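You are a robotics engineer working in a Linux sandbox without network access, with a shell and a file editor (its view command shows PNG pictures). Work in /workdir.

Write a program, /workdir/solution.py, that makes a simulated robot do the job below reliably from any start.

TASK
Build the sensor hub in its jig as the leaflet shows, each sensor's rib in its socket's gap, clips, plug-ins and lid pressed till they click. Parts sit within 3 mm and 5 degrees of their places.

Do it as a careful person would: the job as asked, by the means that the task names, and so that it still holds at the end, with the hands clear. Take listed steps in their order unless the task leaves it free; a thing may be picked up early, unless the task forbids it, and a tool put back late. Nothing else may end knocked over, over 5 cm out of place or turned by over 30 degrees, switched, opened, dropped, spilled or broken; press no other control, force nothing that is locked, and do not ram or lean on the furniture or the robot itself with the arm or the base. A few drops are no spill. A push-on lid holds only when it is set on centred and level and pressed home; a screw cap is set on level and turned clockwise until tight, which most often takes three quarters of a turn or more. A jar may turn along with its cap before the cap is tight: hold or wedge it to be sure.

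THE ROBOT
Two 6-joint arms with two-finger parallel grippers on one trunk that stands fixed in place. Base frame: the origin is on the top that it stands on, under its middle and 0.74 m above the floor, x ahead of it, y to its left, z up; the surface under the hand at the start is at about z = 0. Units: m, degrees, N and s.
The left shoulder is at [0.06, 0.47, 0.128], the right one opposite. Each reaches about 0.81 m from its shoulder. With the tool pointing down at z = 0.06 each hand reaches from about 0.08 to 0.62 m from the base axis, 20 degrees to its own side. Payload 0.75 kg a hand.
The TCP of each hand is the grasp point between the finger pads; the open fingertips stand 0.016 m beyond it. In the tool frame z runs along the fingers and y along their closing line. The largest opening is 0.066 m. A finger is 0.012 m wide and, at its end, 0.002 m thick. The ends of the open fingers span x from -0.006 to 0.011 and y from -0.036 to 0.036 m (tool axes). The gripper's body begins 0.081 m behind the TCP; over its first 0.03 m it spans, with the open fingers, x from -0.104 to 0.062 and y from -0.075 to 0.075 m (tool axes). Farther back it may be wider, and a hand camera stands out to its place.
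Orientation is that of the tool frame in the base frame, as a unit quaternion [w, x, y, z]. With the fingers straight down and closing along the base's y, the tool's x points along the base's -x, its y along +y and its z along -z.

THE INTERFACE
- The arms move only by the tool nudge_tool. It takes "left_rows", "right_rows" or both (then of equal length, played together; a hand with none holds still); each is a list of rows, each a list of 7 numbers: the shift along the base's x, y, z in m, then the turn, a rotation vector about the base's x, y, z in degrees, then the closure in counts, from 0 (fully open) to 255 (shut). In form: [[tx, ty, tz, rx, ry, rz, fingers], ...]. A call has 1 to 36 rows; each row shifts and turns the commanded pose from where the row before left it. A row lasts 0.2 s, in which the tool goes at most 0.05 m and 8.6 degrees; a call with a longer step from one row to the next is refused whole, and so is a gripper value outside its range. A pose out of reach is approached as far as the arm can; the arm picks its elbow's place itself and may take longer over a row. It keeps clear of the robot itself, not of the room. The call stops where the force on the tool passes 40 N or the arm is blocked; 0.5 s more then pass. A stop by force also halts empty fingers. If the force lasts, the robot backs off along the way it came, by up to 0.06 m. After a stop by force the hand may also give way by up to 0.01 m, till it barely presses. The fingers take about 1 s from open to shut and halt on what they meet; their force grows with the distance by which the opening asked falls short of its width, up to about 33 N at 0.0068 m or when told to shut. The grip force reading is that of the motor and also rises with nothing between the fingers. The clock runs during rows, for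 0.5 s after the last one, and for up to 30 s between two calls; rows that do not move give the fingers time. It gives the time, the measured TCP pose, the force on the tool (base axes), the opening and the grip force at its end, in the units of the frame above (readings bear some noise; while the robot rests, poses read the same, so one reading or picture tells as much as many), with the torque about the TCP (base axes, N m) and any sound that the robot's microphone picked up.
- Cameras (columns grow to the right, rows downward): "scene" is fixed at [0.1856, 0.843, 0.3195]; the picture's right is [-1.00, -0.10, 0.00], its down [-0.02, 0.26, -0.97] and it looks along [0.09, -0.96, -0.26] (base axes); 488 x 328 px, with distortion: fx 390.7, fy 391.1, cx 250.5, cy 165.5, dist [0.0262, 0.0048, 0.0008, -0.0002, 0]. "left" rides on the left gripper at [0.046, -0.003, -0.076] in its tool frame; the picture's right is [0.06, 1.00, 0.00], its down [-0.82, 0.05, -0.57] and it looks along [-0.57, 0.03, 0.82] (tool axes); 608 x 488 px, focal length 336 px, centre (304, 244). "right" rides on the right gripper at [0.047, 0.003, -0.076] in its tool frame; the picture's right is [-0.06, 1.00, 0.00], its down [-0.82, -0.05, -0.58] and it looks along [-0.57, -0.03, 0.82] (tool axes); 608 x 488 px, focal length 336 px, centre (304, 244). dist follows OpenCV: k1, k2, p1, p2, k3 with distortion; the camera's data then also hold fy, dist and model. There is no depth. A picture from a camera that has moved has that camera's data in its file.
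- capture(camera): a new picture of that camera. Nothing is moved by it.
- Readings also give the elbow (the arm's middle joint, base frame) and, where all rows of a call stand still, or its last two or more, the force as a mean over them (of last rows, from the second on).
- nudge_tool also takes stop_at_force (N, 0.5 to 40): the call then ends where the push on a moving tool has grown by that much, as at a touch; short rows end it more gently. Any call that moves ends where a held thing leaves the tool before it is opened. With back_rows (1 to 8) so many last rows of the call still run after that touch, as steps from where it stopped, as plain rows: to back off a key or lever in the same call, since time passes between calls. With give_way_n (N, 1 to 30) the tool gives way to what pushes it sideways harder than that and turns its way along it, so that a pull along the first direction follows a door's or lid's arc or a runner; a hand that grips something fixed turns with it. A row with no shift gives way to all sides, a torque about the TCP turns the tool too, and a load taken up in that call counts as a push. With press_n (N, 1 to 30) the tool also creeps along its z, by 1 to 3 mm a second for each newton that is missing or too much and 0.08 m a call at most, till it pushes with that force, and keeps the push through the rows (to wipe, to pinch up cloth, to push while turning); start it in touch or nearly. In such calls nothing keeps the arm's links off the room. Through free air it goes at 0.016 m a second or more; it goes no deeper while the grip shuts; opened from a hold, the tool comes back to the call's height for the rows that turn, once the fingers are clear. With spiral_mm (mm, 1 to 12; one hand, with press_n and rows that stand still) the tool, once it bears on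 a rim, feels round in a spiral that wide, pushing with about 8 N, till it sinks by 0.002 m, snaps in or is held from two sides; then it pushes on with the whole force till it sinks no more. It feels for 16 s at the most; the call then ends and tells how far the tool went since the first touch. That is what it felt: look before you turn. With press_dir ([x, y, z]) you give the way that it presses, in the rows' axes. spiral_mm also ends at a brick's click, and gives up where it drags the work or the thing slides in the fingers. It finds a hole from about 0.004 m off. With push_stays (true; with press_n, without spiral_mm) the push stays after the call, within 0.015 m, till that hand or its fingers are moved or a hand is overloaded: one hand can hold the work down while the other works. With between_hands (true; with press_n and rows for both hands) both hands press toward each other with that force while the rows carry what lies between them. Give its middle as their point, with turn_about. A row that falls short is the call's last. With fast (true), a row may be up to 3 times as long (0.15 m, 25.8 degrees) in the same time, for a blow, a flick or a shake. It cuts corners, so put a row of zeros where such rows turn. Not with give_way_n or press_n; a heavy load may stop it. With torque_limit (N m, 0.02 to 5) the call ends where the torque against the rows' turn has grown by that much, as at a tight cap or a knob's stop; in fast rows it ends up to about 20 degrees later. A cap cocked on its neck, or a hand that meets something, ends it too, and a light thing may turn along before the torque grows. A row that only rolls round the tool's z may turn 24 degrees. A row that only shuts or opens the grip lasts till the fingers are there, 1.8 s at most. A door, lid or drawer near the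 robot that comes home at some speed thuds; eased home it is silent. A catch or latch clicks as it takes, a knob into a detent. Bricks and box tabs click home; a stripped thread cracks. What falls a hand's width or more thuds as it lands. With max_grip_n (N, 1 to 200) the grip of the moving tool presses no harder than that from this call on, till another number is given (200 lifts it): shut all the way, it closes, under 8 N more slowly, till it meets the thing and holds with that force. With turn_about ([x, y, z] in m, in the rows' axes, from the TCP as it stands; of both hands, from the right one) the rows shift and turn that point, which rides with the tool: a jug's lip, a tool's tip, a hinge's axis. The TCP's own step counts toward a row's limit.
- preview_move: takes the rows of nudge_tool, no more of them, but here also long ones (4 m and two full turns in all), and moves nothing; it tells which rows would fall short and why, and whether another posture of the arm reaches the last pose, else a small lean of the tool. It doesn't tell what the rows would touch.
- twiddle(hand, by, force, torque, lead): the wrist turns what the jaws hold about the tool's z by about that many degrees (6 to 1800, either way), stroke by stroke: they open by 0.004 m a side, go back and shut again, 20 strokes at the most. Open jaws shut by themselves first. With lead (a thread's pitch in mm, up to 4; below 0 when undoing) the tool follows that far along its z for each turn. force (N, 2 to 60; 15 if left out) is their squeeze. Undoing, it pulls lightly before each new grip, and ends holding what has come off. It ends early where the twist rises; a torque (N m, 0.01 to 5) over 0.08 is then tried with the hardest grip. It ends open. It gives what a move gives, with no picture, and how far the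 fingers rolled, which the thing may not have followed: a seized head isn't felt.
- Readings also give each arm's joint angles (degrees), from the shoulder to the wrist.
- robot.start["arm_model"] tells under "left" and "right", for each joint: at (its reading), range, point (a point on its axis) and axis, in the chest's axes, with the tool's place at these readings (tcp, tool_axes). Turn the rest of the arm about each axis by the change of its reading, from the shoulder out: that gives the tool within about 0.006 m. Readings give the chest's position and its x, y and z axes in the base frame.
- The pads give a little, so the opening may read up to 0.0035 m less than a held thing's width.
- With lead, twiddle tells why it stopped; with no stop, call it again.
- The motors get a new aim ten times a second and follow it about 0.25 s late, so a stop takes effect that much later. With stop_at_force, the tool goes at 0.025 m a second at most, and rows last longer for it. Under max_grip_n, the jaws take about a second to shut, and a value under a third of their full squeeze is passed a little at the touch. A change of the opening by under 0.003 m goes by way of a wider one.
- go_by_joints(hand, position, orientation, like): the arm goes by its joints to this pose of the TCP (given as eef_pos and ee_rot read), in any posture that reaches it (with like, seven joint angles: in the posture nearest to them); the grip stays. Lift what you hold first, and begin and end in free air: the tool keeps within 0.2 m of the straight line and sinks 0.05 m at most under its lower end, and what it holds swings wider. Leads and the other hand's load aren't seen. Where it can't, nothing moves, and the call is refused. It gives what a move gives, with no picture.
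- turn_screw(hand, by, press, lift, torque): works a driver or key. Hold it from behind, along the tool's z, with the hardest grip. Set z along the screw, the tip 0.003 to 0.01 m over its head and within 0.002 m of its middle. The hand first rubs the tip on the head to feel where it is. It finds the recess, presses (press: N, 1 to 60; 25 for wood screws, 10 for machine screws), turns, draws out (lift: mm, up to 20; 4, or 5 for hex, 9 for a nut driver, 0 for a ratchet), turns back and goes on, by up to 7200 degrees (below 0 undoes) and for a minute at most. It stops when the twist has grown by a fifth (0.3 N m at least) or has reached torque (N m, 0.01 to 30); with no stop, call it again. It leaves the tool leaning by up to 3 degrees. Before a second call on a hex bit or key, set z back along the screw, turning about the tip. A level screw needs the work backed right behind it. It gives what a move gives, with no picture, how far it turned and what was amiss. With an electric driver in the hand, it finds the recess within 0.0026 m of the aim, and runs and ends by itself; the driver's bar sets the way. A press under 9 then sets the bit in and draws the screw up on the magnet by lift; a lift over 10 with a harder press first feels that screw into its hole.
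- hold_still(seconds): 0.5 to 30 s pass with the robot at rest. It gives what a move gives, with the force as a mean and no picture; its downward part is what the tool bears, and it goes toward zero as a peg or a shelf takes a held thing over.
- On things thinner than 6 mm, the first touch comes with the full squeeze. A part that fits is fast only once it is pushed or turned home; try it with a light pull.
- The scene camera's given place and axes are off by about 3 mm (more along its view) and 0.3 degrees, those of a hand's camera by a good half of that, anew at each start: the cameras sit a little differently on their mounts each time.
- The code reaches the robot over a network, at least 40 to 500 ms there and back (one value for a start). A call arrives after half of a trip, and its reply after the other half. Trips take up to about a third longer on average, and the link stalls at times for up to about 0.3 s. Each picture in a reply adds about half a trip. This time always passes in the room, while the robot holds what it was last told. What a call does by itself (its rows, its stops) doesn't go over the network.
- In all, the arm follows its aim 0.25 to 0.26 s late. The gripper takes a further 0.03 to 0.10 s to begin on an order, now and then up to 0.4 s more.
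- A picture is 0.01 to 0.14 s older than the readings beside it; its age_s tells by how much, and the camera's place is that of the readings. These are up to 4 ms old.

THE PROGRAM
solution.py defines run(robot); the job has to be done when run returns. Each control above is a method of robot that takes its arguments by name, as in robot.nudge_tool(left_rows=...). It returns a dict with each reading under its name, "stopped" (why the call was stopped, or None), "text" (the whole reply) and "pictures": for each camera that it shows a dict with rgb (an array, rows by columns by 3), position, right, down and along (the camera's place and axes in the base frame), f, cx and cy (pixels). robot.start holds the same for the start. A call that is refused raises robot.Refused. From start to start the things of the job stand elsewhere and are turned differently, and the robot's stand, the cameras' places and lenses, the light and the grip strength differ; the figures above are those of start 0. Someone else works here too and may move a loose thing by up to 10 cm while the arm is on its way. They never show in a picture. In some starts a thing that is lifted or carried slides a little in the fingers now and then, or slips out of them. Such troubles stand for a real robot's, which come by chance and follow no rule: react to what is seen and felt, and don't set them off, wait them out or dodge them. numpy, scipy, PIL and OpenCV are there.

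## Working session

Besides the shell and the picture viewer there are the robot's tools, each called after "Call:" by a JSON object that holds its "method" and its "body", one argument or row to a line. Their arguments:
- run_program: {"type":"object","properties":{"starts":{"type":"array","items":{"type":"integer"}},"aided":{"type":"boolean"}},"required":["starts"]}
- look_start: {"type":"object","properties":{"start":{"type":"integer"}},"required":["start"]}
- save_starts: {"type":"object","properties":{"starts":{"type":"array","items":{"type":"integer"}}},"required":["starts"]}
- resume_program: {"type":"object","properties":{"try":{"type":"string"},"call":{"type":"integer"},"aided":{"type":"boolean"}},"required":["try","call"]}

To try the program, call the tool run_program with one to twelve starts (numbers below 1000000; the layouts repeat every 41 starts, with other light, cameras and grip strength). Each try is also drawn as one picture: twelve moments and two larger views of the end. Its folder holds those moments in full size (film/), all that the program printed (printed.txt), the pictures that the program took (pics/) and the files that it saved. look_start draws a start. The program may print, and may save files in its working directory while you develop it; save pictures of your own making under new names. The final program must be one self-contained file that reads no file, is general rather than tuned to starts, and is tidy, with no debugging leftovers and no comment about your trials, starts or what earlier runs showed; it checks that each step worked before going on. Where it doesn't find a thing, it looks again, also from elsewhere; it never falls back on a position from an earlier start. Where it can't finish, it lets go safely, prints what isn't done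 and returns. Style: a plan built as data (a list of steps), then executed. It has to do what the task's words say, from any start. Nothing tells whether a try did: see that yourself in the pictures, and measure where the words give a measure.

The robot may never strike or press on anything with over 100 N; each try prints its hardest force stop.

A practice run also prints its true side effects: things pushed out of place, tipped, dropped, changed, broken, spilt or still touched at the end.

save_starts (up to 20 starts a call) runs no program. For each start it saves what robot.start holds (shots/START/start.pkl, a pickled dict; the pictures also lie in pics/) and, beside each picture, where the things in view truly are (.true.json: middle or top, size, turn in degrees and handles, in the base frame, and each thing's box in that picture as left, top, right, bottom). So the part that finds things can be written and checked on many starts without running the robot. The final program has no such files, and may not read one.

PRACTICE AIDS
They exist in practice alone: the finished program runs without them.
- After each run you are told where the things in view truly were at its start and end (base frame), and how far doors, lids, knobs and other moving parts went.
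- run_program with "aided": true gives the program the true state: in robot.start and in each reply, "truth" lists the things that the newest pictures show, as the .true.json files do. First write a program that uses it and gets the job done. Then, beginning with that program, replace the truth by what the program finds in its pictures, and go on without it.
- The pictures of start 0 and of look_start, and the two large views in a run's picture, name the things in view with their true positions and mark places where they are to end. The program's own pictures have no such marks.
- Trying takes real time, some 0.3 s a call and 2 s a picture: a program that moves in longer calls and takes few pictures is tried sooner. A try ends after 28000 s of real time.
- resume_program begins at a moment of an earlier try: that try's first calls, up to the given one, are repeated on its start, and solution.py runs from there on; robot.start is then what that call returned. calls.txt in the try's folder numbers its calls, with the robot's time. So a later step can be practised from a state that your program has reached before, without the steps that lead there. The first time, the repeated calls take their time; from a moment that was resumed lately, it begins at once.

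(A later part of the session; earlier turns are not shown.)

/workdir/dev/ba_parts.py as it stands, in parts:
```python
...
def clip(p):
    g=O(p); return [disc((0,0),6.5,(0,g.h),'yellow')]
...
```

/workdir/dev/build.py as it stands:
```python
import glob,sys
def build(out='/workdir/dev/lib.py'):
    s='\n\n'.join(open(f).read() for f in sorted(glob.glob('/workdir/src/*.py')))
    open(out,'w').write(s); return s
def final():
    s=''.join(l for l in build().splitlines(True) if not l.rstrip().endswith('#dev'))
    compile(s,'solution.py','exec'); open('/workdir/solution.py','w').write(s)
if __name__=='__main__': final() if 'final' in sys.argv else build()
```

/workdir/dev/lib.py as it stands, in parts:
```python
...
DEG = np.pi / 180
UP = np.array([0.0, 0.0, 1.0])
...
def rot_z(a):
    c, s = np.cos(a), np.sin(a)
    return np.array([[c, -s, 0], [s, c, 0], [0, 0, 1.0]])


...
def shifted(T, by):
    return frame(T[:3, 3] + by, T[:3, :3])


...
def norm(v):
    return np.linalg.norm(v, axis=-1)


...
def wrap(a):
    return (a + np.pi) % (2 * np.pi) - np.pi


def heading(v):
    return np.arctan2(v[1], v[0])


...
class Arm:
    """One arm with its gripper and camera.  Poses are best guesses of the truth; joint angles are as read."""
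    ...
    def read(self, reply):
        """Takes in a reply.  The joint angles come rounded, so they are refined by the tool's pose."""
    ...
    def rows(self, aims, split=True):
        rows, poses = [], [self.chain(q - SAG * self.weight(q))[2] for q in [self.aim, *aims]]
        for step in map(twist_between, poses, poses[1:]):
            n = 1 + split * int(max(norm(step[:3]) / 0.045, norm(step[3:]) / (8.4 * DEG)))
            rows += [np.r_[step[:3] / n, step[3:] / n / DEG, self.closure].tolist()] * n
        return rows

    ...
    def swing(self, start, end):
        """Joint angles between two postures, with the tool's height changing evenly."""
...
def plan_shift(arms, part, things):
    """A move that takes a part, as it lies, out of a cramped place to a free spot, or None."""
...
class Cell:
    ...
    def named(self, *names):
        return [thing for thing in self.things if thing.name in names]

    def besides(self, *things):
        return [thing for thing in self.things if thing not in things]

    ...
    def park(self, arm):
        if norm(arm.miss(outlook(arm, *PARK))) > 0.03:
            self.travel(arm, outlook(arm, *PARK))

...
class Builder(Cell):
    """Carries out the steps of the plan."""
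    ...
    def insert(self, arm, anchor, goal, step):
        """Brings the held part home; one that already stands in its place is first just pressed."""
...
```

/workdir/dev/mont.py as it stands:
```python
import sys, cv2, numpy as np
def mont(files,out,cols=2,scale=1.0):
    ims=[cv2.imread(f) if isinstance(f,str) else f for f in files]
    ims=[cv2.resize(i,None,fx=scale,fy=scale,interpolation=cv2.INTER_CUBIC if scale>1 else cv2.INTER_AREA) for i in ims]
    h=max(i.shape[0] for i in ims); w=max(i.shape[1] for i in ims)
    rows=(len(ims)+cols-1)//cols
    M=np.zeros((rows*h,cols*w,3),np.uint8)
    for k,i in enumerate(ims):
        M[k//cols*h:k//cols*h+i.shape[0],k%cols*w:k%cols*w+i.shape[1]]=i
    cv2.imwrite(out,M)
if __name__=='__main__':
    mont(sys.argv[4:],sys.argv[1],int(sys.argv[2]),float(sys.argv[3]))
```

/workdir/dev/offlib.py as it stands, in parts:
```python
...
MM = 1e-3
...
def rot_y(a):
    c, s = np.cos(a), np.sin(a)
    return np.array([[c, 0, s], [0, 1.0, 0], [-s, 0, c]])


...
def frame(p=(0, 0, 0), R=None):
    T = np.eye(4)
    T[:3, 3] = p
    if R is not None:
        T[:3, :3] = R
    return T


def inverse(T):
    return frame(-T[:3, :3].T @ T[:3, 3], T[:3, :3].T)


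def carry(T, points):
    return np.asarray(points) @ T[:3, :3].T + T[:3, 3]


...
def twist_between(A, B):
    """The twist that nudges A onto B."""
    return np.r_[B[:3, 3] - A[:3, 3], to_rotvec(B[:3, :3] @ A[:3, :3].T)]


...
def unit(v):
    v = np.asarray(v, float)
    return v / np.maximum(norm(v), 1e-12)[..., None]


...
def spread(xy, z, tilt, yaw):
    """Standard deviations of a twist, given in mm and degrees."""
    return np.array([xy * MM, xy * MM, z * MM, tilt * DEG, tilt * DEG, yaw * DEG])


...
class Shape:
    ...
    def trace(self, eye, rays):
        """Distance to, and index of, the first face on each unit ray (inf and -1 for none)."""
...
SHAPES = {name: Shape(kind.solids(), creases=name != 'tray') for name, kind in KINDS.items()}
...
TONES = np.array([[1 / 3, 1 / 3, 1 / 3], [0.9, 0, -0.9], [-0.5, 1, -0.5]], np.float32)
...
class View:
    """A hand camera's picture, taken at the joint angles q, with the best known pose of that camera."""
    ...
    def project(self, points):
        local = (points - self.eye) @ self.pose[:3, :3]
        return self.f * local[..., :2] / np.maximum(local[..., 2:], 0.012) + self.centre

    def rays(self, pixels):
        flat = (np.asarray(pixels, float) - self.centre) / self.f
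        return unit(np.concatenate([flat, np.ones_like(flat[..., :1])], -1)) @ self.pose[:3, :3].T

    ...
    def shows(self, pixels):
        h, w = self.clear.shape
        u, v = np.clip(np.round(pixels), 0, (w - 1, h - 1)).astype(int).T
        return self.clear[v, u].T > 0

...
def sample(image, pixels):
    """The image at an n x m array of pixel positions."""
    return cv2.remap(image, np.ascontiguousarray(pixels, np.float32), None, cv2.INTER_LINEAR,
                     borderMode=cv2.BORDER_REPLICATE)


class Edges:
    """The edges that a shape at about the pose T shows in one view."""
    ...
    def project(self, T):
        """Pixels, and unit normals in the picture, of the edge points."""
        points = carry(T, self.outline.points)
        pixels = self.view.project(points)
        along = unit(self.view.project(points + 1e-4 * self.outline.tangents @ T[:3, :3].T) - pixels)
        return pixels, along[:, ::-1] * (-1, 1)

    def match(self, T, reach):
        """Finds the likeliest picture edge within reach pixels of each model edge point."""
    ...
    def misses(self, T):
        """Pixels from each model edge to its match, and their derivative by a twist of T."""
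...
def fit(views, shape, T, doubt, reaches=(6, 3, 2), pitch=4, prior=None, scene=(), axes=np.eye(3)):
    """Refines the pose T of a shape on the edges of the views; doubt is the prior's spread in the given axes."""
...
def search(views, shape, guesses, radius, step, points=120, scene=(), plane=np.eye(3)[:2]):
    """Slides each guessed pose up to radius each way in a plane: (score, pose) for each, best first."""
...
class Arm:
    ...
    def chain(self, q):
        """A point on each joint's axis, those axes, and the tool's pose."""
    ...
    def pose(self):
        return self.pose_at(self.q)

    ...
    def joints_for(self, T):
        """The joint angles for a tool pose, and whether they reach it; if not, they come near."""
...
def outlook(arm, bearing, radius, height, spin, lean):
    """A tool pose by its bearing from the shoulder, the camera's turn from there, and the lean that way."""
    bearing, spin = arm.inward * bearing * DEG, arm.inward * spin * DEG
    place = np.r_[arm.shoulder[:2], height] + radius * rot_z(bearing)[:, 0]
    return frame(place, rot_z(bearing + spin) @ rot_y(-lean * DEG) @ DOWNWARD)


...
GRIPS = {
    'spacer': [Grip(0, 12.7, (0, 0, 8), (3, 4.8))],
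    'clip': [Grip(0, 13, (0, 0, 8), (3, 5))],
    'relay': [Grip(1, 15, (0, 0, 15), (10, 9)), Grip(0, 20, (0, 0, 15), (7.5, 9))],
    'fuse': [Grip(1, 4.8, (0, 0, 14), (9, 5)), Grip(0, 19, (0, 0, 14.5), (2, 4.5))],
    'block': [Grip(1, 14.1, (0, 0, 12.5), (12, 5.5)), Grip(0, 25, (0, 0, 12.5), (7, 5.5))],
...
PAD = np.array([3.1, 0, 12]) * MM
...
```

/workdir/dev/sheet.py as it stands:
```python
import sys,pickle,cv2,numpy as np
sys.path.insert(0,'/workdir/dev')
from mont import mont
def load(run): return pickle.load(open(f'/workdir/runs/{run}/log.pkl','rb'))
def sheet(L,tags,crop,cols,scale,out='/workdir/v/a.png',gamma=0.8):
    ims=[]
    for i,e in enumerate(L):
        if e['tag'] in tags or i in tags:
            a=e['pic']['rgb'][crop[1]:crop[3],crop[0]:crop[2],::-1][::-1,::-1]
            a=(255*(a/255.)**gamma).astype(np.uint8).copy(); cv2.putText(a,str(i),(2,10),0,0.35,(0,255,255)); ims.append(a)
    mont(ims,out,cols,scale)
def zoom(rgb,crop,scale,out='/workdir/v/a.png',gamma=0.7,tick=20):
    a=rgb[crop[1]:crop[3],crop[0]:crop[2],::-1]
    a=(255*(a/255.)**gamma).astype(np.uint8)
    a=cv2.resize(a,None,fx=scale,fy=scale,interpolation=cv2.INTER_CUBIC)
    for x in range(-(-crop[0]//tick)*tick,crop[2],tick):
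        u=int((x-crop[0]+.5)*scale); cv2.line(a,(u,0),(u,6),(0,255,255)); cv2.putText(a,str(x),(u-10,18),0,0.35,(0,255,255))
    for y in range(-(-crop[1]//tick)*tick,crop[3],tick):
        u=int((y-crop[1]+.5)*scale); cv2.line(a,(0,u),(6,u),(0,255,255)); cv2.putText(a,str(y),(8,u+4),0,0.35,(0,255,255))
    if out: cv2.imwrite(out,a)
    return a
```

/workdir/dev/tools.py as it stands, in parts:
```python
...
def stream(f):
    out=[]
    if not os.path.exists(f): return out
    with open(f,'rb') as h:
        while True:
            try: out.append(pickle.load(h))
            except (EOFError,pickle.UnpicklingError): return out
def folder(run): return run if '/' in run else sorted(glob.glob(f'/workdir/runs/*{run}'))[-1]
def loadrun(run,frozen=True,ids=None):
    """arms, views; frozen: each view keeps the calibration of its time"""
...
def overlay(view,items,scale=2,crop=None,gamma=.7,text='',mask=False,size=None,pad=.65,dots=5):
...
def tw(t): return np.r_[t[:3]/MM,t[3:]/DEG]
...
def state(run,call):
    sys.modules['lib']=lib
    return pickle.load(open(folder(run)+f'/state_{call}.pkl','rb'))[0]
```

Call:
{"method": "run_program", "body": {
  "starts": [85]
}}

```text
start 85: the program ran to its end; ended at 55 s after 167 calls; force stops 0; side effects: none; picture: runs/017_start85/film.png
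truly, at the start (base frame, m): hub board middle [0.406, 0.098, 0.012], turned 77.0 degrees; white spacer middle [0.114, 0.238, 0.007], turned -64.0 degrees; white spacer middle [0.311, 0.298, 0.011], turned -83.0 degrees; white spacer middle [0.269, 0.399, 0.011], turned -153.0 degrees; white spacer middle [0.402, 0.392, 0.007], turned -176.0 degrees; yellow board clip middle [0.43, 0.223, 0.007], turned -74.0 degrees; yellow board clip middle [0.131, -0.042, 0.007], turned 120.0 degrees; yellow board clip middle [0.145, 0.118, 0.007], turned 150.0 degrees; flex sensor middle [0.078, -0.157, 0.018], turned -124.0 degrees; flex sensor middle [0.391, -0.298, 0.018], turned 85.0 degrees; flex sensor middle [0.324, -0.271, 0.018], turned -3.0 degrees; blue relay middle [0.287, -0.379, 0.012], turned -34.0 degrees; blue relay middle [0.481, -0.022, 0.012], turned 132.0 degrees; green terminal block middle [0.041, -0.352, 0.01], turned 41.0 degrees; red fuse middle [0.414, -0.029, 0.002], turned -88.0 degrees; hub lid middle [0.405, -0.175, 0.033], turned -90.0 degrees
truly, at the end (base frame, m): hub board middle [0.406, 0.098, 0.012], turned 77.0 degrees; white spacer middle [0.114, 0.238, 0.007], turned -64.0 degrees; white spacer middle [0.311, 0.298, 0.011], turned -83.0 degrees; white spacer middle [0.269, 0.399, 0.011], turned -153.0 degrees; white spacer middle [0.402, 0.392, 0.007], turned -176.0 degrees; yellow board clip middle [0.43, 0.223, 0.007], turned -74.0 degrees; yellow board clip middle [0.131, -0.042, 0.007], turned 120.0 degrees; yellow board clip middle [0.145, 0.118, 0.007], turned 150.0 degrees; flex sensor middle [0.078, -0.157, 0.018], turned -124.0 degrees; flex sensor middle [0.391, -0.298, 0.018], turned 85.0 degrees; flex sensor middle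 [0.324, -0.271, 0.018], turned -3.0 degrees; flex sensor middle [0.044, -0.075, 0.018], turned 22.0 degrees; blue relay middle [0.287, -0.379, 0.012], turned -34.0 degrees; blue relay middle [0.481, -0.022, 0.012], turned 132.0 degrees; red fuse middle [0.414, -0.029, 0.002], turned -88.0 degrees; hub lid middle [0.405, -0.175, 0.033], turned -90.0 degrees
```

```bash
cd /workdir && cut -c1-420 runs/017*/map.txt
```

```text
opening 0.0
right hand would fall short: row 21, 22, 23, 24, 25 (row 21: the arm would meet the robot's body; short by 0.005 m and 0.0 degrees; no clear posture reaches the last pose from here)
0 [124, 116, 112, 108, 104, 104]
20 [132, 120, 116, 112, 108, 104]
-20 [128, 116, 112, 108, 108, 104]
45 [136, 124, 116, 112, 108, 104]
-45 [136, 124, 116, 112, 108, 104]
135 [136, 128, 116, 112, 112, 108]
-135 [136, 128, 116, 112, 112, 108]
160 [132, 120, 116, 112, 108, 104]
-160 [136, 124, 116, 112, 112, 108]
opening 0.022
right hand would fall short: row 21, 22, 23, 24, 25 (row 21: the arm would meet the robot's body; short by 0.005 m and 0.0 degrees; no clear posture reaches the last pose from here)
0 [124, 116, 112, 108, 104, 104]
20 [132, 124, 116, 116, 112, 112]
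-20 [128, 116, 112, 108, 108, 104]
45 [144, 132, 124, 120, 116, 116]
-45 [140, 128, 120, 116, 116, 112]
135 [144, 132, 124, 120, 116, 116]
-135 [148, 136, 124, 120, 120, 116]
160 [132, 120, 116, 112, 112, 108]
-160 [140, 128, 120, 120, 116, 112]
opening 0.04
right hand would fall short: row 21, 22, 23, 24, 25 (row 21: the arm would meet the robot's body; short by 0.004 m and 0.0 degrees; no clear posture reaches the last pose from here)
0 [124, 116, 112, 108, 104, 100]
20 [136, 124, 120, 116, 116, 112]
-20 [128, 116, 112, 108, 108, 108]
45 [148, 140, 128, 128, 124, 124]
-45 [144, 132, 124, 124, 120, 120]
135 [148, 136, 128, 124, 120, 120]
-135 [152, 140, 132, 128, 124, 124]
160 [132, 120, 116, 112, 112, 108]
-160 [140, 128, 124, 120, 116, 116]
```

```bash
cd /workdir/dev && cat ../runs/016_start85/states.txt | tail -3; awk '/CHECKPOINT.*block/{p=1} p' ../runs/016_start85/log.txt | grep preview | head -470| grep -o "short by [0-9.]*\|reach every\|all rows" | cut -c1-13 | sort | uniq -c; cat > t.py <<'E'
from tools import *
for run in sorted(glob.glob('../runs/016*')):
    c=open(run+'/states.txt').readline().split()[0]; b=state(run,c); o=[]
    for arm in b.arms:
        T=outlook(arm,99,.128,.022,0,-25); q=arm.joints_for(T)[0]; P=arm.chain(q)[2]
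        d=(carry(P,PAD)-carry(T,PAD))/MM; o.append(np.round([d@unit((T[:3,3]-arm.shoulder)*(1,1,0)),d[2]],1))
    print(run,*o)
E
python3 t.py
```

```text
493 834.9 Step(part='fuse', on='board', at=(18, -32, 1.6), entry=6.5, clicks=True)
579 953.6 Step(part='block', on='board', at=(-20, -32, 1.6), entry=5.9, clicks=True)
4366 3283.9 Step(part='block', on='board', at=(-20, -32, 1.6), entry=5.9, clicks=True)
      3 short by 0.01
    186 short by 0.07
    264 short by 0.08
../runs/016_start101 [ 3.1 -4.4] [-4.1  0.9]
../runs/016_start105 [-3.8  4.3] [ 2.4 -3.8]
../runs/016_start109 [-2.7  2.3] [-1.2  1.1]
../runs/016_start110 [-2.8  2.1] [-9.8  1.2]
../runs/016_start111 [ 5.2 -1.9] [11.  -4.5]
../runs/016_start83 [ 3.7 -4. ] [4.1 1.2]
../runs/016_start84 [-1.  -0.5] [-5.8  2.6]
../runs/016_start85 [ 2.8 -0.5] [-1.9  1.9]
../runs/016_start87 [-4.4  5.5] [-1.2  1.1]
../runs/016_start91 [-2.  -1.7] [ 8.8 -1.6]
```

```bash
cd /workdir && cat > solution.py <<'E'
import os, sys, pickle
os.environ['OPENBLAS_NUM_THREADS'] = '1'
sys.path.insert(0, '/workdir/dev')
from lib import *
import lib
def run(robot):
    b0=Builder(robot)
    b=pickle.load(open('/workdir/runs/016_start85/state_579.pkl','rb'))[0]
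    for a in b.arms: a.robot=robot; a.read(robot.start); a.aim=a.q; a.closure=0.
    arm=b.arms[1]; b.park(arm)
    out=open('map.txt','w'); part=b.named('block')[0]; print(part.pose,file=out)
    old=Arm.allows; seen=[]
    def allows(self,T,opening):
        q=self.joints_for(T)[0]; P=self.chain(q)[2]; r=norm((carry(P,PAD)-self.shoulder)[:2])
        M=rot_z(heading(T[:3,3]-self.shoulder)).T@T[:3,:3]
        lean=np.arcsin(M[0,2])/DEG; spin=wrap(heading(M[:,1])-np.pi/2)/DEG
        if lean>-22 or abs(spin)>25 or len(seen)>5 or opening<.035: return False
        seen.append(1); ok=old(self,T,opening)
        print(round(r,4),round(lean),round(spin),round(opening,3),ok,q/DEG,file=out)
        for name,d in (('down',UP),('side',unit((T[:3,3]-self.shoulder)*(1,1,0)))):
            Ts=[shifted(T,d*h) for h in (.1,.08,.06,.05,.04,.03,.02,.015,.01,.005,0,-.005)]
            path=self.swing(self.q,self.joints_for(Ts[0])[0])[::-2][::-1]
            print('  ',name,len(path),robot.preview_move(right_rows=self.rows(path+[self.joints_for(X)[0] for X in Ts],split=False))['text'][:150],file=out,flush=True)
        return False
    Arm.allows=allows
    plan_shift(b.arms,part,b.besides(part))
E
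```

```text
(no output)
```

Call:
{"method": "run_program", "body": {
  "starts": [85]
}}

```text
start 85: the program ran to its end; ended at 12 s after 20 calls; force stops 0; side effects: none; picture: runs/018_start85/film.png
truly, at the start (base frame, m): hub board middle [0.406, 0.098, 0.012], turned 77.0 degrees; white spacer middle [0.114, 0.238, 0.007], turned -64.0 degrees; white spacer middle [0.311, 0.298, 0.011], turned -83.0 degrees; white spacer middle [0.269, 0.399, 0.011], turned -153.0 degrees; white spacer middle [0.402, 0.392, 0.007], turned -176.0 degrees; yellow board clip middle [0.43, 0.223, 0.007], turned -74.0 degrees; yellow board clip middle [0.131, -0.042, 0.007], turned 120.0 degrees; yellow board clip middle [0.145, 0.118, 0.007], turned 150.0 degrees; flex sensor middle [0.078, -0.157, 0.018], turned -124.0 degrees; flex sensor middle [0.391, -0.298, 0.018], turned 85.0 degrees; flex sensor middle [0.324, -0.271, 0.018], turned -3.0 degrees; blue relay middle [0.287, -0.379, 0.012], turned -34.0 degrees; blue relay middle [0.481, -0.022, 0.012], turned 132.0 degrees; green terminal block middle [0.041, -0.352, 0.01], turned 41.0 degrees; red fuse middle [0.414, -0.029, 0.002], turned -88.0 degrees; hub lid middle [0.405, -0.175, 0.033], turned -90.0 degrees
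truly, at the end (base frame, m): hub board middle [0.406, 0.098, 0.012], turned 77.0 degrees; white spacer middle [0.114, 0.238, 0.007], turned -64.0 degrees; white spacer middle [0.311, 0.298, 0.011], turned -83.0 degrees; white spacer middle [0.269, 0.399, 0.011], turned -153.0 degrees; white spacer middle [0.402, 0.392, 0.007], turned -176.0 degrees; yellow board clip middle [0.43, 0.223, 0.007], turned -74.0 degrees; yellow board clip middle [0.131, -0.042, 0.007], turned 120.0 degrees; yellow board clip middle [0.145, 0.118, 0.007], turned 150.0 degrees; flex sensor middle [0.078, -0.157, 0.018], turned -124.0 degrees; flex sensor middle [0.391, -0.298, 0.018], turned 85.0 degrees; flex sensor middle [0.324, -0.271, 0.018], turned -3.0 degrees; blue relay middle [0.287, -0.379, 0.012], turned -34.0 degrees; blue relay middle [0.481, -0.022, 0.012], turned 132.0 degrees; green terminal block middle [0.041, -0.352, 0.01], turned 41.0 degrees; red fuse middle [0.414, -0.029, 0.002], turned -88.0 degrees; hub lid middle [0.405, -0.175, 0.033], turned -90.0 degrees
```

```bash
cd /workdir && cut -c1-420 runs/018*/map.txt
```

```text
[[ 0.75 -0.66  0.    0.04]
 [ 0.66  0.75 -0.   -0.35]
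 [-0.    0.    1.    0.  ]
 [ 0.    0.    0.    1.  ]]
0.118 -28 18 0.038 False [108.15   6.8  134.69  -3.94  67.78  -8.44]
   down 8 right hand would fall short: row 11, 12, 13, 14, 15, 16, 17, 18, 19, 20 (row 11: the arm would meet the robot's body; short by 0.018 m and 0.0 degrees
   side 9 right hand would fall short: row 21 (row 21: the arm would meet the robot's body; short by 0.007 m and 0.0 degrees; no clear posture reaches the last 
0.1175 -38 18 0.038 False [109.43  15.57 129.84  -4.53  73.96  -6.86]
   down 8 right hand would fall short: row 11, 12, 13, 14, 15, 16, 17, 18, 19, 20 (row 11: the arm would meet the robot's body; short by 0.018 m and 0.0 degrees
   side 9 right hand would fall short: row 21 (row 21: the arm would meet the robot's body; short by 0.005 m and 0.0 degrees; no clear posture reaches the last 
0.1185 -30 7 0.04 False [102.46   7.32 134.14  -0.54  68.18  -4.29]
   down 7 right hand would fall short: row 10, 11, 12, 13, 14, 15, 16, 17, 18, 19 (row 10: the arm would meet the robot's body; short by 0.014 m and 0.0 degrees
   side 9 every row is in reach
0.1185 -30 7 0.036 False [102.46   7.32 134.14  -0.54  68.18  -4.29]
   down 7 right hand would fall short: row 10, 11, 12, 13, 14, 15, 16, 17, 18, 19 (row 10: the arm would meet the robot's body; short by 0.014 m and 0.0 degrees
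   side 9 every row is in reach
0.1181 -40 7 0.04 False [102.99  16.07 129.19  -0.81  74.45  -3.65]
   down 7 right hand would fall short: row 10, 11, 12, 13, 14, 15, 16, 17, 18, 19 (row 10: the arm would meet the robot's body; short by 0.013 m and 0.0 degrees
   side 9 every row is in reach
0.1181 -40 7 0.036 False [102.99  16.07 129.19  -0.81  74.45  -3.65]
   down 7 right hand would fall short: row 10, 11, 12, 13, 14, 15, 16, 17, 18, 19 (row 10: the arm would meet the robot's body; short by 0.013 m and 0.0 degrees
   side 9 every row is in reach
```

```bash
cd /workdir/dev && cat > held.py <<'E'
from tools import *
def sharp(view,shape,T,scene=()):
    e=Edges(view,shape,T,3,scene)
    if len(e)<6: return 0
    e.match(T,2); m,_=e.misses(T); ok=e.weight*np.exp(-.5*m**2); w=e.normals[:,1]**2*e.seen
    return (ok*w).sum()/max(w.sum(),1)
def even(view,shape,T):
    px=view.project(carry(T,shape.corners)); lo,hi=np.clip([px.min(0),px.max(0)],0,(607,487))
    P=np.stack(np.meshgrid(*[np.linspace(a,b,40) for a,b in zip(lo,hi)]),-1)
    tone=(np.log(sample(view.smooth,P))@TONES.T).reshape(-1,3); P=P.reshape(-1,2)
    _,face=shape.trace(carry(inverse(T),view.eye),view.rays(P)@T[:3,:3]); k=(face>=0)&view.shows(P)
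    return np.mean(np.concatenate([norm(tone[k&(face==f)]-np.median(tone[k&(face==f)],0))<.25 for f in set(face[k])]or[[0]]))
def cases(run):
    F=[f for f in stream(folder(run)+'/fits.pkl') if f['tag'] in('prior','refit')]
    S=[int(l.split()[0]) for l in open(folder(run)+'/states.txt')]
    calls={e['id']:e['call'] for e in stream(folder(run)+'/views.pkl')}
    _,V=loadrun(run,ids={f['ids'][0] for f in F if f['tag']=='prior'}); n=0
    for a,b in zip(F,F[1:]):
        if b['tag']!='prior': continue
        v=V[b['ids'][0]]
        if a['tag']=='refit':
            hold=inverse(v.tool)@b['pose']; n=0
            B=state(run,max(s for s in S if s<calls[v.id])); scene=B.fixed+B.named('tray')
        n+=1
        if n<=2: yield v,b['name'],hold,scene,n
if __name__=='__main__':
    out=[]
    for run in sys.argv[2:]:
        run='016_start'+run
        for v,name,hold,scene,n in cases(run):
            sh=SHAPES[name]; axes=v.tool[:3,:3]
            settle=lambda T,depth=.4: fit([v],sh,T,np.array([4,.4,depth,1,6,1])*spread(1,1,1,1),(5,3,2),3,v.tool@hold,scene,axes)
            near=settle(v.tool@hold)
            guesses=[v.tool@frame(PAD,rot_y(t*DEG))@frame(-PAD)@hold for t in range(-20,21,4)]
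            fars=[settle(T) for _,T in search([v],sh,guesses,10*MM,.7*MM,plane=axes.T[::2])[:3]]
            out.append((run,v.id,name,n,[(f.score,sharp(v,sh,f.pose,scene),even(v,sh,f.pose),tw(twist_between(hold,inverse(v.tool)@f.pose))[[0,2,4]],f.pose) for f in [near]+fars]))
    pickle.dump(out,open(sys.argv[1],'wb'))
E
(python3 held.py ../v/h1.pkl 101 105 109 110 111 & sleep 2; python3 held.py ../v/h2.pkl 83 84 85 87 91; wait) 2>&1 | tail; cat > t.py <<'E'
from tools import *
H=pickle.load(open('../v/h1.pkl','rb'))+pickle.load(open('../v/h2.pkl','rb'))
for name in GRIPS:
    X=np.array([h[4][0][:3] for h in H if h[2]==name]); D=np.array([h[4][0][3] for h in H if h[2]==name])
    print(name,len(X),*[np.percentile(X[:,k],[0,10,50]) for k in range(3)],'shift',np.median(D,0),D.std(0))
for h in H:
    near=h[4][0]; far=max(h[4][1:],key=lambda f:f[1])
    if near[1]<.55 or far[1]>near[1]+.08: print(h[0][9:],*h[1:4],np.array(near[:3]),near[3].round(1),'|',np.array(far[:3]),far[3].round(1))
E
python3 t.py
```

```text
spacer 81 [0.41 0.79 0.84] [0.36 0.82 0.87] [0.51 0.74 0.83] shift [-0.03 -0.01  0.42] [0.64 0.12 1.51]
clip 74 [0.53 0.73 0.83] [0.53 0.7  0.83] [0.43 0.69 0.8 ] shift [-0.17  0.02  0.15] [0.58 0.22 1.97]
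relay 45 [0.48 0.55 0.83] [0.32 0.47 0.78] [0.39 0.51 0.74] shift [-0.03  0.16  0.06] [0.81 0.32 1.61]
fuse 23 [0.75 0.79 0.86] [0.71 0.76 0.91] [0.5  0.68 0.85] shift [-0.43 -0.09 -0.85] [0.63 0.12 3.12]
block 14 [0.74 0.82 0.87] [0.71 0.8  0.87] [0.48 0.55 0.8 ] shift [-0.14  0.11 -0.31] [0.42 0.22 0.27]
sensor 70 [0.45 0.6  0.68] [0.35 0.6  0.71] [0.46 0.52 0.69] shift [-0.08  0.01 -0.36] [0.47 0.09 0.81]
board 19 [0.27 0.72 0.76] [0.3  0.74 0.76] [0.23 0.34 0.47] shift [ 0.03 -0.03 -0.07] [0.21 0.24 0.47]
lid 14 [0.52 0.62 0.87] [0.6  0.68 0.91] [0.26 0.28 0.34] shift [-0.42 -0.11 -0.36] [1.01 0.92 1.58]
101 69 clip 1 [0.62 0.57 0.92] [-0.5 -0.1  0.6] | [0.71 0.68 0.9 ] [ -4.    0.  -12.4]
101 87 relay 1 [0.48 0.32 0.62] [ 1.7 -0.2  3.5] | [0.63 0.72 0.67] [5.2 0.2 5. ]
101 88 relay 2 [0.56 0.5  0.49] [ 0.9 -0.2  2.1] | [0.78 0.88 0.53] [4.1 0.9 3.1]
101 166 sensor 1 [0.53 0.54 0.54] [-1.1 -0.1 -1.7] | [0.54 0.47 0.35] [-13.6  -0.1 -15.7]
101 167 sensor 2 [0.53 0.44 0.46] [-0.7 -0.1 -1. ] | [0.52 0.44 0.36] [-13.3  -0.1 -15.3]
101 170 lid 1 [0.52 0.6  0.31] [-3.2  2.4 -4.9] | [0.92 0.93 0.33] [ 0.3  4.6 -0.4]
101 171 lid 2 [0.52 0.6  0.31] [-3.2  2.3 -4.9] | [0.92 0.93 0.32] [ 0.3  4.6 -0.4]
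105 92 sensor 2 [0.61 0.55 0.72] [ 0.7 -0.1  0.9] | [0.68 0.65 0.76] [ 0.1  0.1 -1.3]
105 108 sensor 1 [0.67 0.6  0.82] [-0.1 -0.1  1.7] | [0.73 0.68 0.83] [-0.2  0.   2.5]
110 64 clip 1 [0.75 0.77 0.75] [0.4 0.  0.9] | [0.8  0.85 0.75] [0.5 0.4 1.5]
110 99 sensor 1 [0.72 0.68 0.81] [-0.3  0.  -0.9] | [0.8  0.78 0.82] [-1.6  0.  -3. ]
110 119 sensor 1 [0.68 0.67 0.8 ] [-0.5  0.1 -0.9] | [0.76 0.79 0.82] [-1.7 -0.  -3. ]
111 55 spacer 1 [0.43 0.46 0.54] [-0.9  0.  -4.7] | [0.81 0.84 0.87] [-2.4 -0.3 -0.1]
111 56 spacer 2 [0.41 0.36 0.51] [ 0.7 -0.   1.6] | [0.83 0.87 0.85] [-2.4 -0.3 -0.1]
111 68 clip 2 [0.71 0.77 0.87] [-0.2  0.1  1.1] | [0.84 0.86 0.87] [0.3 0.3 3.1]
111 85 relay 1 [0.6  0.58 0.63] [-0.1 -0.  -3.2] | [0.86 0.98 0.59] [  1.6  -0.1 -16.4]
111 87 relay 1 [0.53 0.48 0.92] [-0.2  0.2 -0.9] | [0.76 0.62 0.89] [ 2.4 -0.4 10.5]
111 88 relay 2 [0.56 0.48 0.91] [ 0.2 -0.4 -0.9] | [0.96 0.95 0.88] [ 2.8 -0.9 10.2]
111 105 relay 1 [0.54 0.47 0.92] [ 0.2 -0.3 -1. ] | [0.76 0.63 0.89] [ 2.3 -0.3  9.3]
111 106 relay 2 [0.59 0.54 0.82] [ 0.1 -0.1 -1.1] | [0.79 0.78 0.78] [ 2.3 -0.3  9.2]
111 120 relay 1 [0.54 0.47 0.91] [ 0.4 -0.3 -0.9] | [0.76 0.63 0.89] [ 2.5 -0.2  9.7]
111 121 relay 2 [0.71 0.66 0.87] [ 0.4 -0.2 -0.8] | [0.91 0.96 0.9 ] [ 3.7 -0.2 24.2]
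111 137 relay 1 [0.49 0.47 0.93] [ 0.3  0.1 -0.7] | [0.58 0.77 0.93] [ 0.2 -0.3  3.2]
111 138 relay 2 [0.56 0.46 0.87] [ 0.5 -0.3 -0.8] | [0.96 0.96 0.86] [ 2.7 -0.2 10.4]
111 153 relay 1 [0.55 0.46 0.92] [ 0.6 -0.4 -1.2] | [0.76 0.63 0.89] [ 2.8 -0.3 10.2]
111 154 relay 2 [0.55 0.47 0.89] [ 0.5 -0.3 -1.4] | [0.79 0.7  0.88] [ 2.8 -0.3 10.1]
111 180 fuse 2 [0.75 0.78 0.88] [-1.  -0.1 -0.4] | [0.9  0.92 0.92] [ 3.  -0.  10.9]
111 204 block 2 [0.74 0.71 0.79] [ 0.3  0.1 -0. ] | [0.88 0.9  0.73] [2.6 0.3 6.5]
111 208 sensor 1 [0.72 0.64 0.79] [-0.5 -0.1 -0.9] | [0.81 0.81 0.81] [-1.6  0.  -2.7]
85 73 clip 1 [0.53 0.53 0.43] [ 0.6 -0.   0.8] | [0.79 0.78 0.58] [3.1 0.3 2.4]
85 74 clip 2 [0.59 0.61 0.7 ] [-0.   0.1 -3.8] | [0.77 0.77 0.73] [3.3 0.1 2.8]
87 51 board 1 [0.27 0.3  0.23] [ 0.2 -0.3  0. ] | [0.27 0.33 0.27] [ 4.7  2.3 -1. ]
91 51 spacer 1 [0.72 0.72 0.63] [-0.2 -0.1 -6. ] | [0.95 0.97 0.71] [-0.8  0.1  1.4]
91 84 relay 2 [0.73 0.61 0.73] [0.4 0.2 0.8] | [0.88 0.93 0.72] [2.6 0.2 5.6]
91 97 sensor 1 [0.72 0.65 0.81] [-0.3 -0.   0.3] | [0.8  0.75 0.81] [-0.4  0.1  1.3]
91 111 sensor 1 [0.45 0.35 0.62] [0.1 0.  0.4] | [0.7  0.84 0.71] [ 1.2 -0.  -0.6]
91 112 sensor 2 [0.55 0.48 0.62] [0.1 0.1 1.2] | [0.79 0.9  0.7 ] [ 1.3  0.  -0.1]
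```

```bash
cd /workdir/dev && cat > t.py <<'E'
from tools import *
H=pickle.load(open('../v/h1.pkl','rb'))+pickle.load(open('../v/h2.pkl','rb'))
want=[('111',88),('111',180),('111',204),('91',84),('101',166),('101',88),('111',85),('85',73),('91',112)]
ims=[]
for r,i in want:
    h=[h for h in H if h[0][9:]==r and h[1]==i][0]; v=loadrun(h[0],ids={i})[1][i]
    near=h[4][0]; far=max(h[4][1:],key=lambda f:f[1])
    ims+=[overlay(v,[(h[2],f[4])],crop='auto',size=260,pad=.85,dots=7,text=f'{r} {i} {f[1]:.2f}') for f in(near,far)]
mont(ims,'../v/a.png',6)
E
python3 t.py
```

```text
(no output)
```

View /workdir/v/a.png

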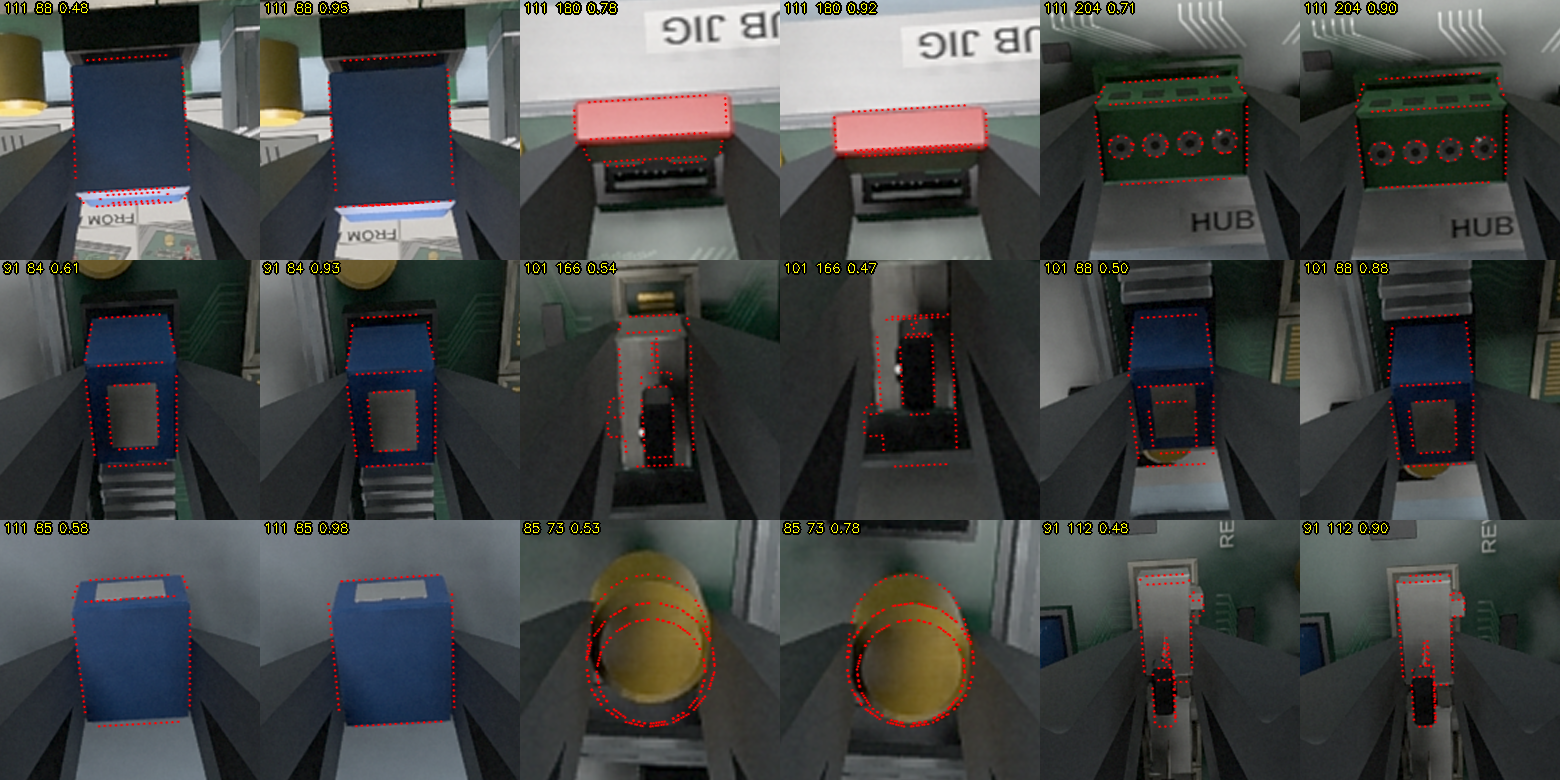

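```bash
cd /workdir
grep -h -B2 -A1 "gripped 14.[3-9] 1[23]" runs/016*/log.txt | cut -c1-130; grep -B9 "do not get round" runs/016_start110/log.txt | cut -c1-140; grep -h -o "heard:.*" runs/016*/log.txt | sort | uniq -c
```

```text
    c176 t350.5 r525 l 4 [224.9 200.8  23.3] F [ 2.  -3.9 -1.5] o 23.7 0.1 
    c177 t356.4 r530 l 2 [224.7 200.6  23.9] F [ 1.1 -1.5 -0.5] o 14.7 33.4 
  gripped 14.7 12.7 [-0.99  0.63 -0.48]
    c178 t357.6 r531 l 2 [225.3 199.9  24. ] F [ 2.6 -3.5 -1. ] o 23.7 0 
--
    c199 t398.9 r501 l 4 [307.3 297.2  24.3] F [-0.8 -0.8 -0.4] o 23.5 0 
    c200 t404.9 r506 l 2 [307.8 297.8  24.8] F [ 0.5 -0.7 -0.7] o 14.7 28.2 
  gripped 14.7 12.7 [-0.93  0.27  0.63]
    c201 t406.3 r507 l 2 [307.7 297.5  24.8] F [ 1.3  0.7 -0.6] o 23.8 0 
--
    c413 t691.9 r700 l 4 [243.5 470.4  23.6] F [ 3.4 -0.5 -2. ] o 24 0.1 
    c414 t697.8 r704 l 2 [243.5 470.9  23.8] F [-0.3  0.5 -1.5] o 14.5 28.3 
  gripped 14.5 13 [ 1.2  -0.93  0.1 ]
    c415 t699.3 r706 l 4 [243.6 470.3  43.4] F [-0.4 -0.2 -5.9] o 14.5 27.9 
--
    c265 t400.8 r525 l 4 [298.9 287.2  21.6] F [-1.3  1.7  0.6] o 23.7 0.1 
    c266 t406.7 r529 l 2 [299.4 285.9  21.8] F [ 2.6 -0.6 -1.6] o 14.7 33.2 
  gripped 14.7 12.7 [ 1.58 -1.4  -1.39]
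    c267 t408.0 r530 l 2 [299.2 286.1  21.9] F [ 0.6  0.2 -0.5] o 23.7 0.1 
  arrived [-2.36  0.35  2.83]
    c461 view 75
  refit relay 1 0.826 [-0.26 -0.56 -0.21 -0.07  0.29 -5.35]
    c462 t713.9 r790 l 2 [171.8 -81.9  68.9] F [0.3 3.  0.3] o 25.9 0 
    c463 t715.5 r791 l 5 [172.6 -83.   44.6] F [-0.4 -1.3  1.5] o 25.9 0.2 
   miss [ 1.27 -0.01 -1.75] [-0.06 -0.08  0.06]
    c464 t717.5 r791 l 7 [174.4 -83.5  31.9] F [-0.4 -1.8  2. ] o 25.9 0.1 
    c465 t718.7 r792 l 3 [173.7 -81.1  21.5] F [ 1.9 -4.9  0.8] o 25.9 0.1 
  lowered [-0.15  2.01 -5.33]
SETBACK the fingers do not get round the relay
--
  arrived [-2.41 -1.58 -0.2 ]
    c1049 view 149
  refit sensor 1 0.758 [-0.46 -0.52 -0.11 -0.51  0.2   0.9 ]
    c1050 t1556.7 r1607 l 2 [450.9 -31.4  58.5] F [-2.4  1.9  0.5] o 20.8 0.1 
    c1051 t1558.1 r1607 l 4 [459.1 -35.4  37.3] F [ 1.9 -2.6  1.9] o 20.8 0.1 
   miss [-0.87  0.53  1.45] [0.26 0.18 0.06]
    c1052 t1559.7 r1608 l 5 [459.3 -33.9  26.7] F [0.7 0.1 2.3] o 20.8 0.1 
    c1053 t1560.9 r1608 l 3 [457.9 -33.9  18.3] F [-5.8  7.8  1.6] o 20.8 0 
  lowered [-0.59  1.08 -4.45]
SETBACK the fingers do not get round the sensor
     10 heard: pop
    111 heard: snap
```

```bash
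cd /workdir/dev && cat >> tools.py <<'E'
def truths(layout):
    out=[]
    for f in glob.glob(f'/workdir/shots/{layout%41}/pics/*.true.json'):
        for t in json.load(open(f))['things']:
            if not any(t['name']==o['name'] and t.get('centre')==o.get('centre') for o in out): out.append(t)
    return out
def surveyed(run):
    d=folder(run); b=state(run,open(d+'/states.txt').readline().split()[0]); arms={a.side:a for a in b.arms}; views=[]
    for e in stream(d+'/views.pkl'):
        v=View(e['picture'],arms[e['side']],e['q'],e['opening']); v.id=e['id']; v.call=e['call']; views.append(v)
    return b,views
E
cat > t.py <<'E'
from tools import *
for run in sorted(glob.glob('../runs/016*')):
    b,V=surveyed(run); part=b.named('block')[0]; T=part.pose
    tr=[t['yaw'] for t in truths(int(run.split('start')[1])) if 'block' in t['name']]
    print(run[-8:],round(heading(T[:,0])/DEG),tr)
    for side in(-1,1):
        o=[]
        for view in V[:34]:
            points=carry(T,np.array([[(x,side*7.1,z) for x in(-8.7,-2.9,2.9,8.7)] for z in(12.5,5.5)])*MM); px=view.project(points)
            slant=unit(view.eye-part.middle)@T[:3,1]*side; d=norm(view.eye-part.middle)
            if slant/d>.7 and d<.45 and view.shows(px).all():
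                f=fit([view],part.shape,T,spread(1,.3,.2,.2),(2,2),2); px=view.project(points+f.pose[:3,3]-T[:3,3])
                h,p=(np.log(sample(view.smooth,px))).mean(1); o.append(f'{slant/d:.1f}:{(p-h)[1]:.2f}/{TONES[2]@(p-h):.2f}')
        print('   ',side,*o)
E
python3 t.py
```

```text
start101 -9 [-9.0]
    -1 0.7:0.15/-0.13 0.9:0.18/-0.13 1.6:0.44/-0.14
    1 1.5:0.42/0.01 1.6:0.50/-0.10
start105 93 [-86.0]
    -1 2.4:0.70/0.11 0.9:0.15/-0.13 2.6:0.67/0.16 1.1:0.10/-0.23
    1
start109 -169 [-169.0]
    -1 1.4:0.70/0.20 0.9:0.17/-0.08
    1
start110 -89 [-89.0]
    -1 1.2:0.36/-0.15
    1
start111 -14 [-14.0]
    -1 1.6:0.76/0.05 1.4:0.43/-0.13
    1 1.7:0.80/0.12 0.9:0.29/-0.11
_start83 20 [20.0]
    -1 1.0:0.24/-0.13 0.9:0.14/-0.18 1.5:0.61/0.04
    1 0.8:-0.42/-0.13
_start84 -37 []
    -1 1.3:0.39/-0.02
    1
_start85 41 [41.0]
    -1
    1
_start87 -54 [127.0]
    -1 1.5:0.63/0.13 2.3:0.74/0.37 2.8:0.85/0.20 1.6:0.48/-0.03 1.3:0.31/-0.09 1.8:0.55/-0.07 2.7:0.77/0.11 2.0:0.68/0.33
    1 1.4:0.49/-0.15 1.1:0.59/0.08 1.5:0.55/-0.15
_start91 77 []
    -1 1.6:0.63/0.05 1.2:0.55/-0.11
    1 1.1:0.22/-0.18
```

```bash
cd /workdir/dev && cat > t.py <<'E'
from tools import *
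def test(view,T):
    for side in(-1,1):
        points=carry(T,np.array([[(x,side*7.1,z) for x in np.arange(-3,4)*2.9] for z in(11.5,12.5,13.5)])*MM); px=view.project(points)
        to=view.eye-points[1,3]; size=view.f*5.3*MM*side*(to@T[:3,1])/(to@to)
        if size>2 and view.shows(px).all():
            g=np.log(sample(view.smooth,px))[...,1].mean(0)
            yield f'{"FB"[side>0]}{size:.0f}:{g[1::2].mean()-g[::2].mean():.2f}'
for run in sorted(glob.glob('../runs/016*')):
    b,V=surveyed(run); part=b.named('block')[0]; o=[]
    for view in V[:34]+(V[90:93] if '85' in run else []):
        if list(test(view,part.pose)): o+=test(view,fit([view],part.shape,part.pose,spread(1,.3,.2,.2),(2,2),2).pose)
    o.append('|')
    for f in stream(run+'/fits.pkl'):
        if f['name']=='block' and f['tag'] in('refit','held','placed') and '85' not in run: o+=test(V[f['ids'][0]],f['pose'])
    print(run[-8:],*o)
E
python3 t.py
```

```text
start101 B3:0.33 B3:0.48 B3:0.46 F3:0.41 | F3:0.56 F7:0.92 F7:0.99 F4:0.84
start105 F2:0.19 F4:0.73 F3:0.15 F5:0.67 | B4:0.74 B7:1.02 B7:0.96 B4:0.55
start109 F3:0.24 F2:0.70 |
start110 F2:0.23 | F3:0.50 F7:0.89 F7:0.89 F4:0.73
start111 B3:0.60 B3:0.84 F3:0.41 F3:0.73 F2:0.37 F2:0.40 F2:0.31 | B4:0.64 B6:0.28 B6:0.51 B3:0.46
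_start83 B2:0.06 F3:0.68 | F3:0.59 F7:0.97 F7:1.02 F4:0.85
_start84 F2:0.42 |
_start85 |
_start87 B2:0.38 B3:0.54 F3:0.65 F4:0.83 F5:0.87 F3:0.47 F2:0.27 F3:0.54 F5:0.78 F3:0.73 F3:0.39 F2:0.27 |
_start91 F3:0.72 F2:0.55 | B3:0.76 B7:1.07 B7:1.05 B4:0.65
```

```bash
cd /workdir/dev && cat > t.py <<'E'
from tools import *
ims=[]
for r in (110,83,105,91):
    run=f'016_start{r}'
    f=[f for f in stream(folder(run)+'/fits.pkl') if f['name']=='block' and f['tag']=='held'][0]; i=f['ids'][0]
    v=loadrun(run,ids={i})[1][i]; ims.append(overlay(v,[('block',f['pose'])],crop='auto',size=380,pad=.7,dots=40,text=run))
mont(ims,'../v/a.png',4)
E
python3 t.py
```

```text
(no output)
```

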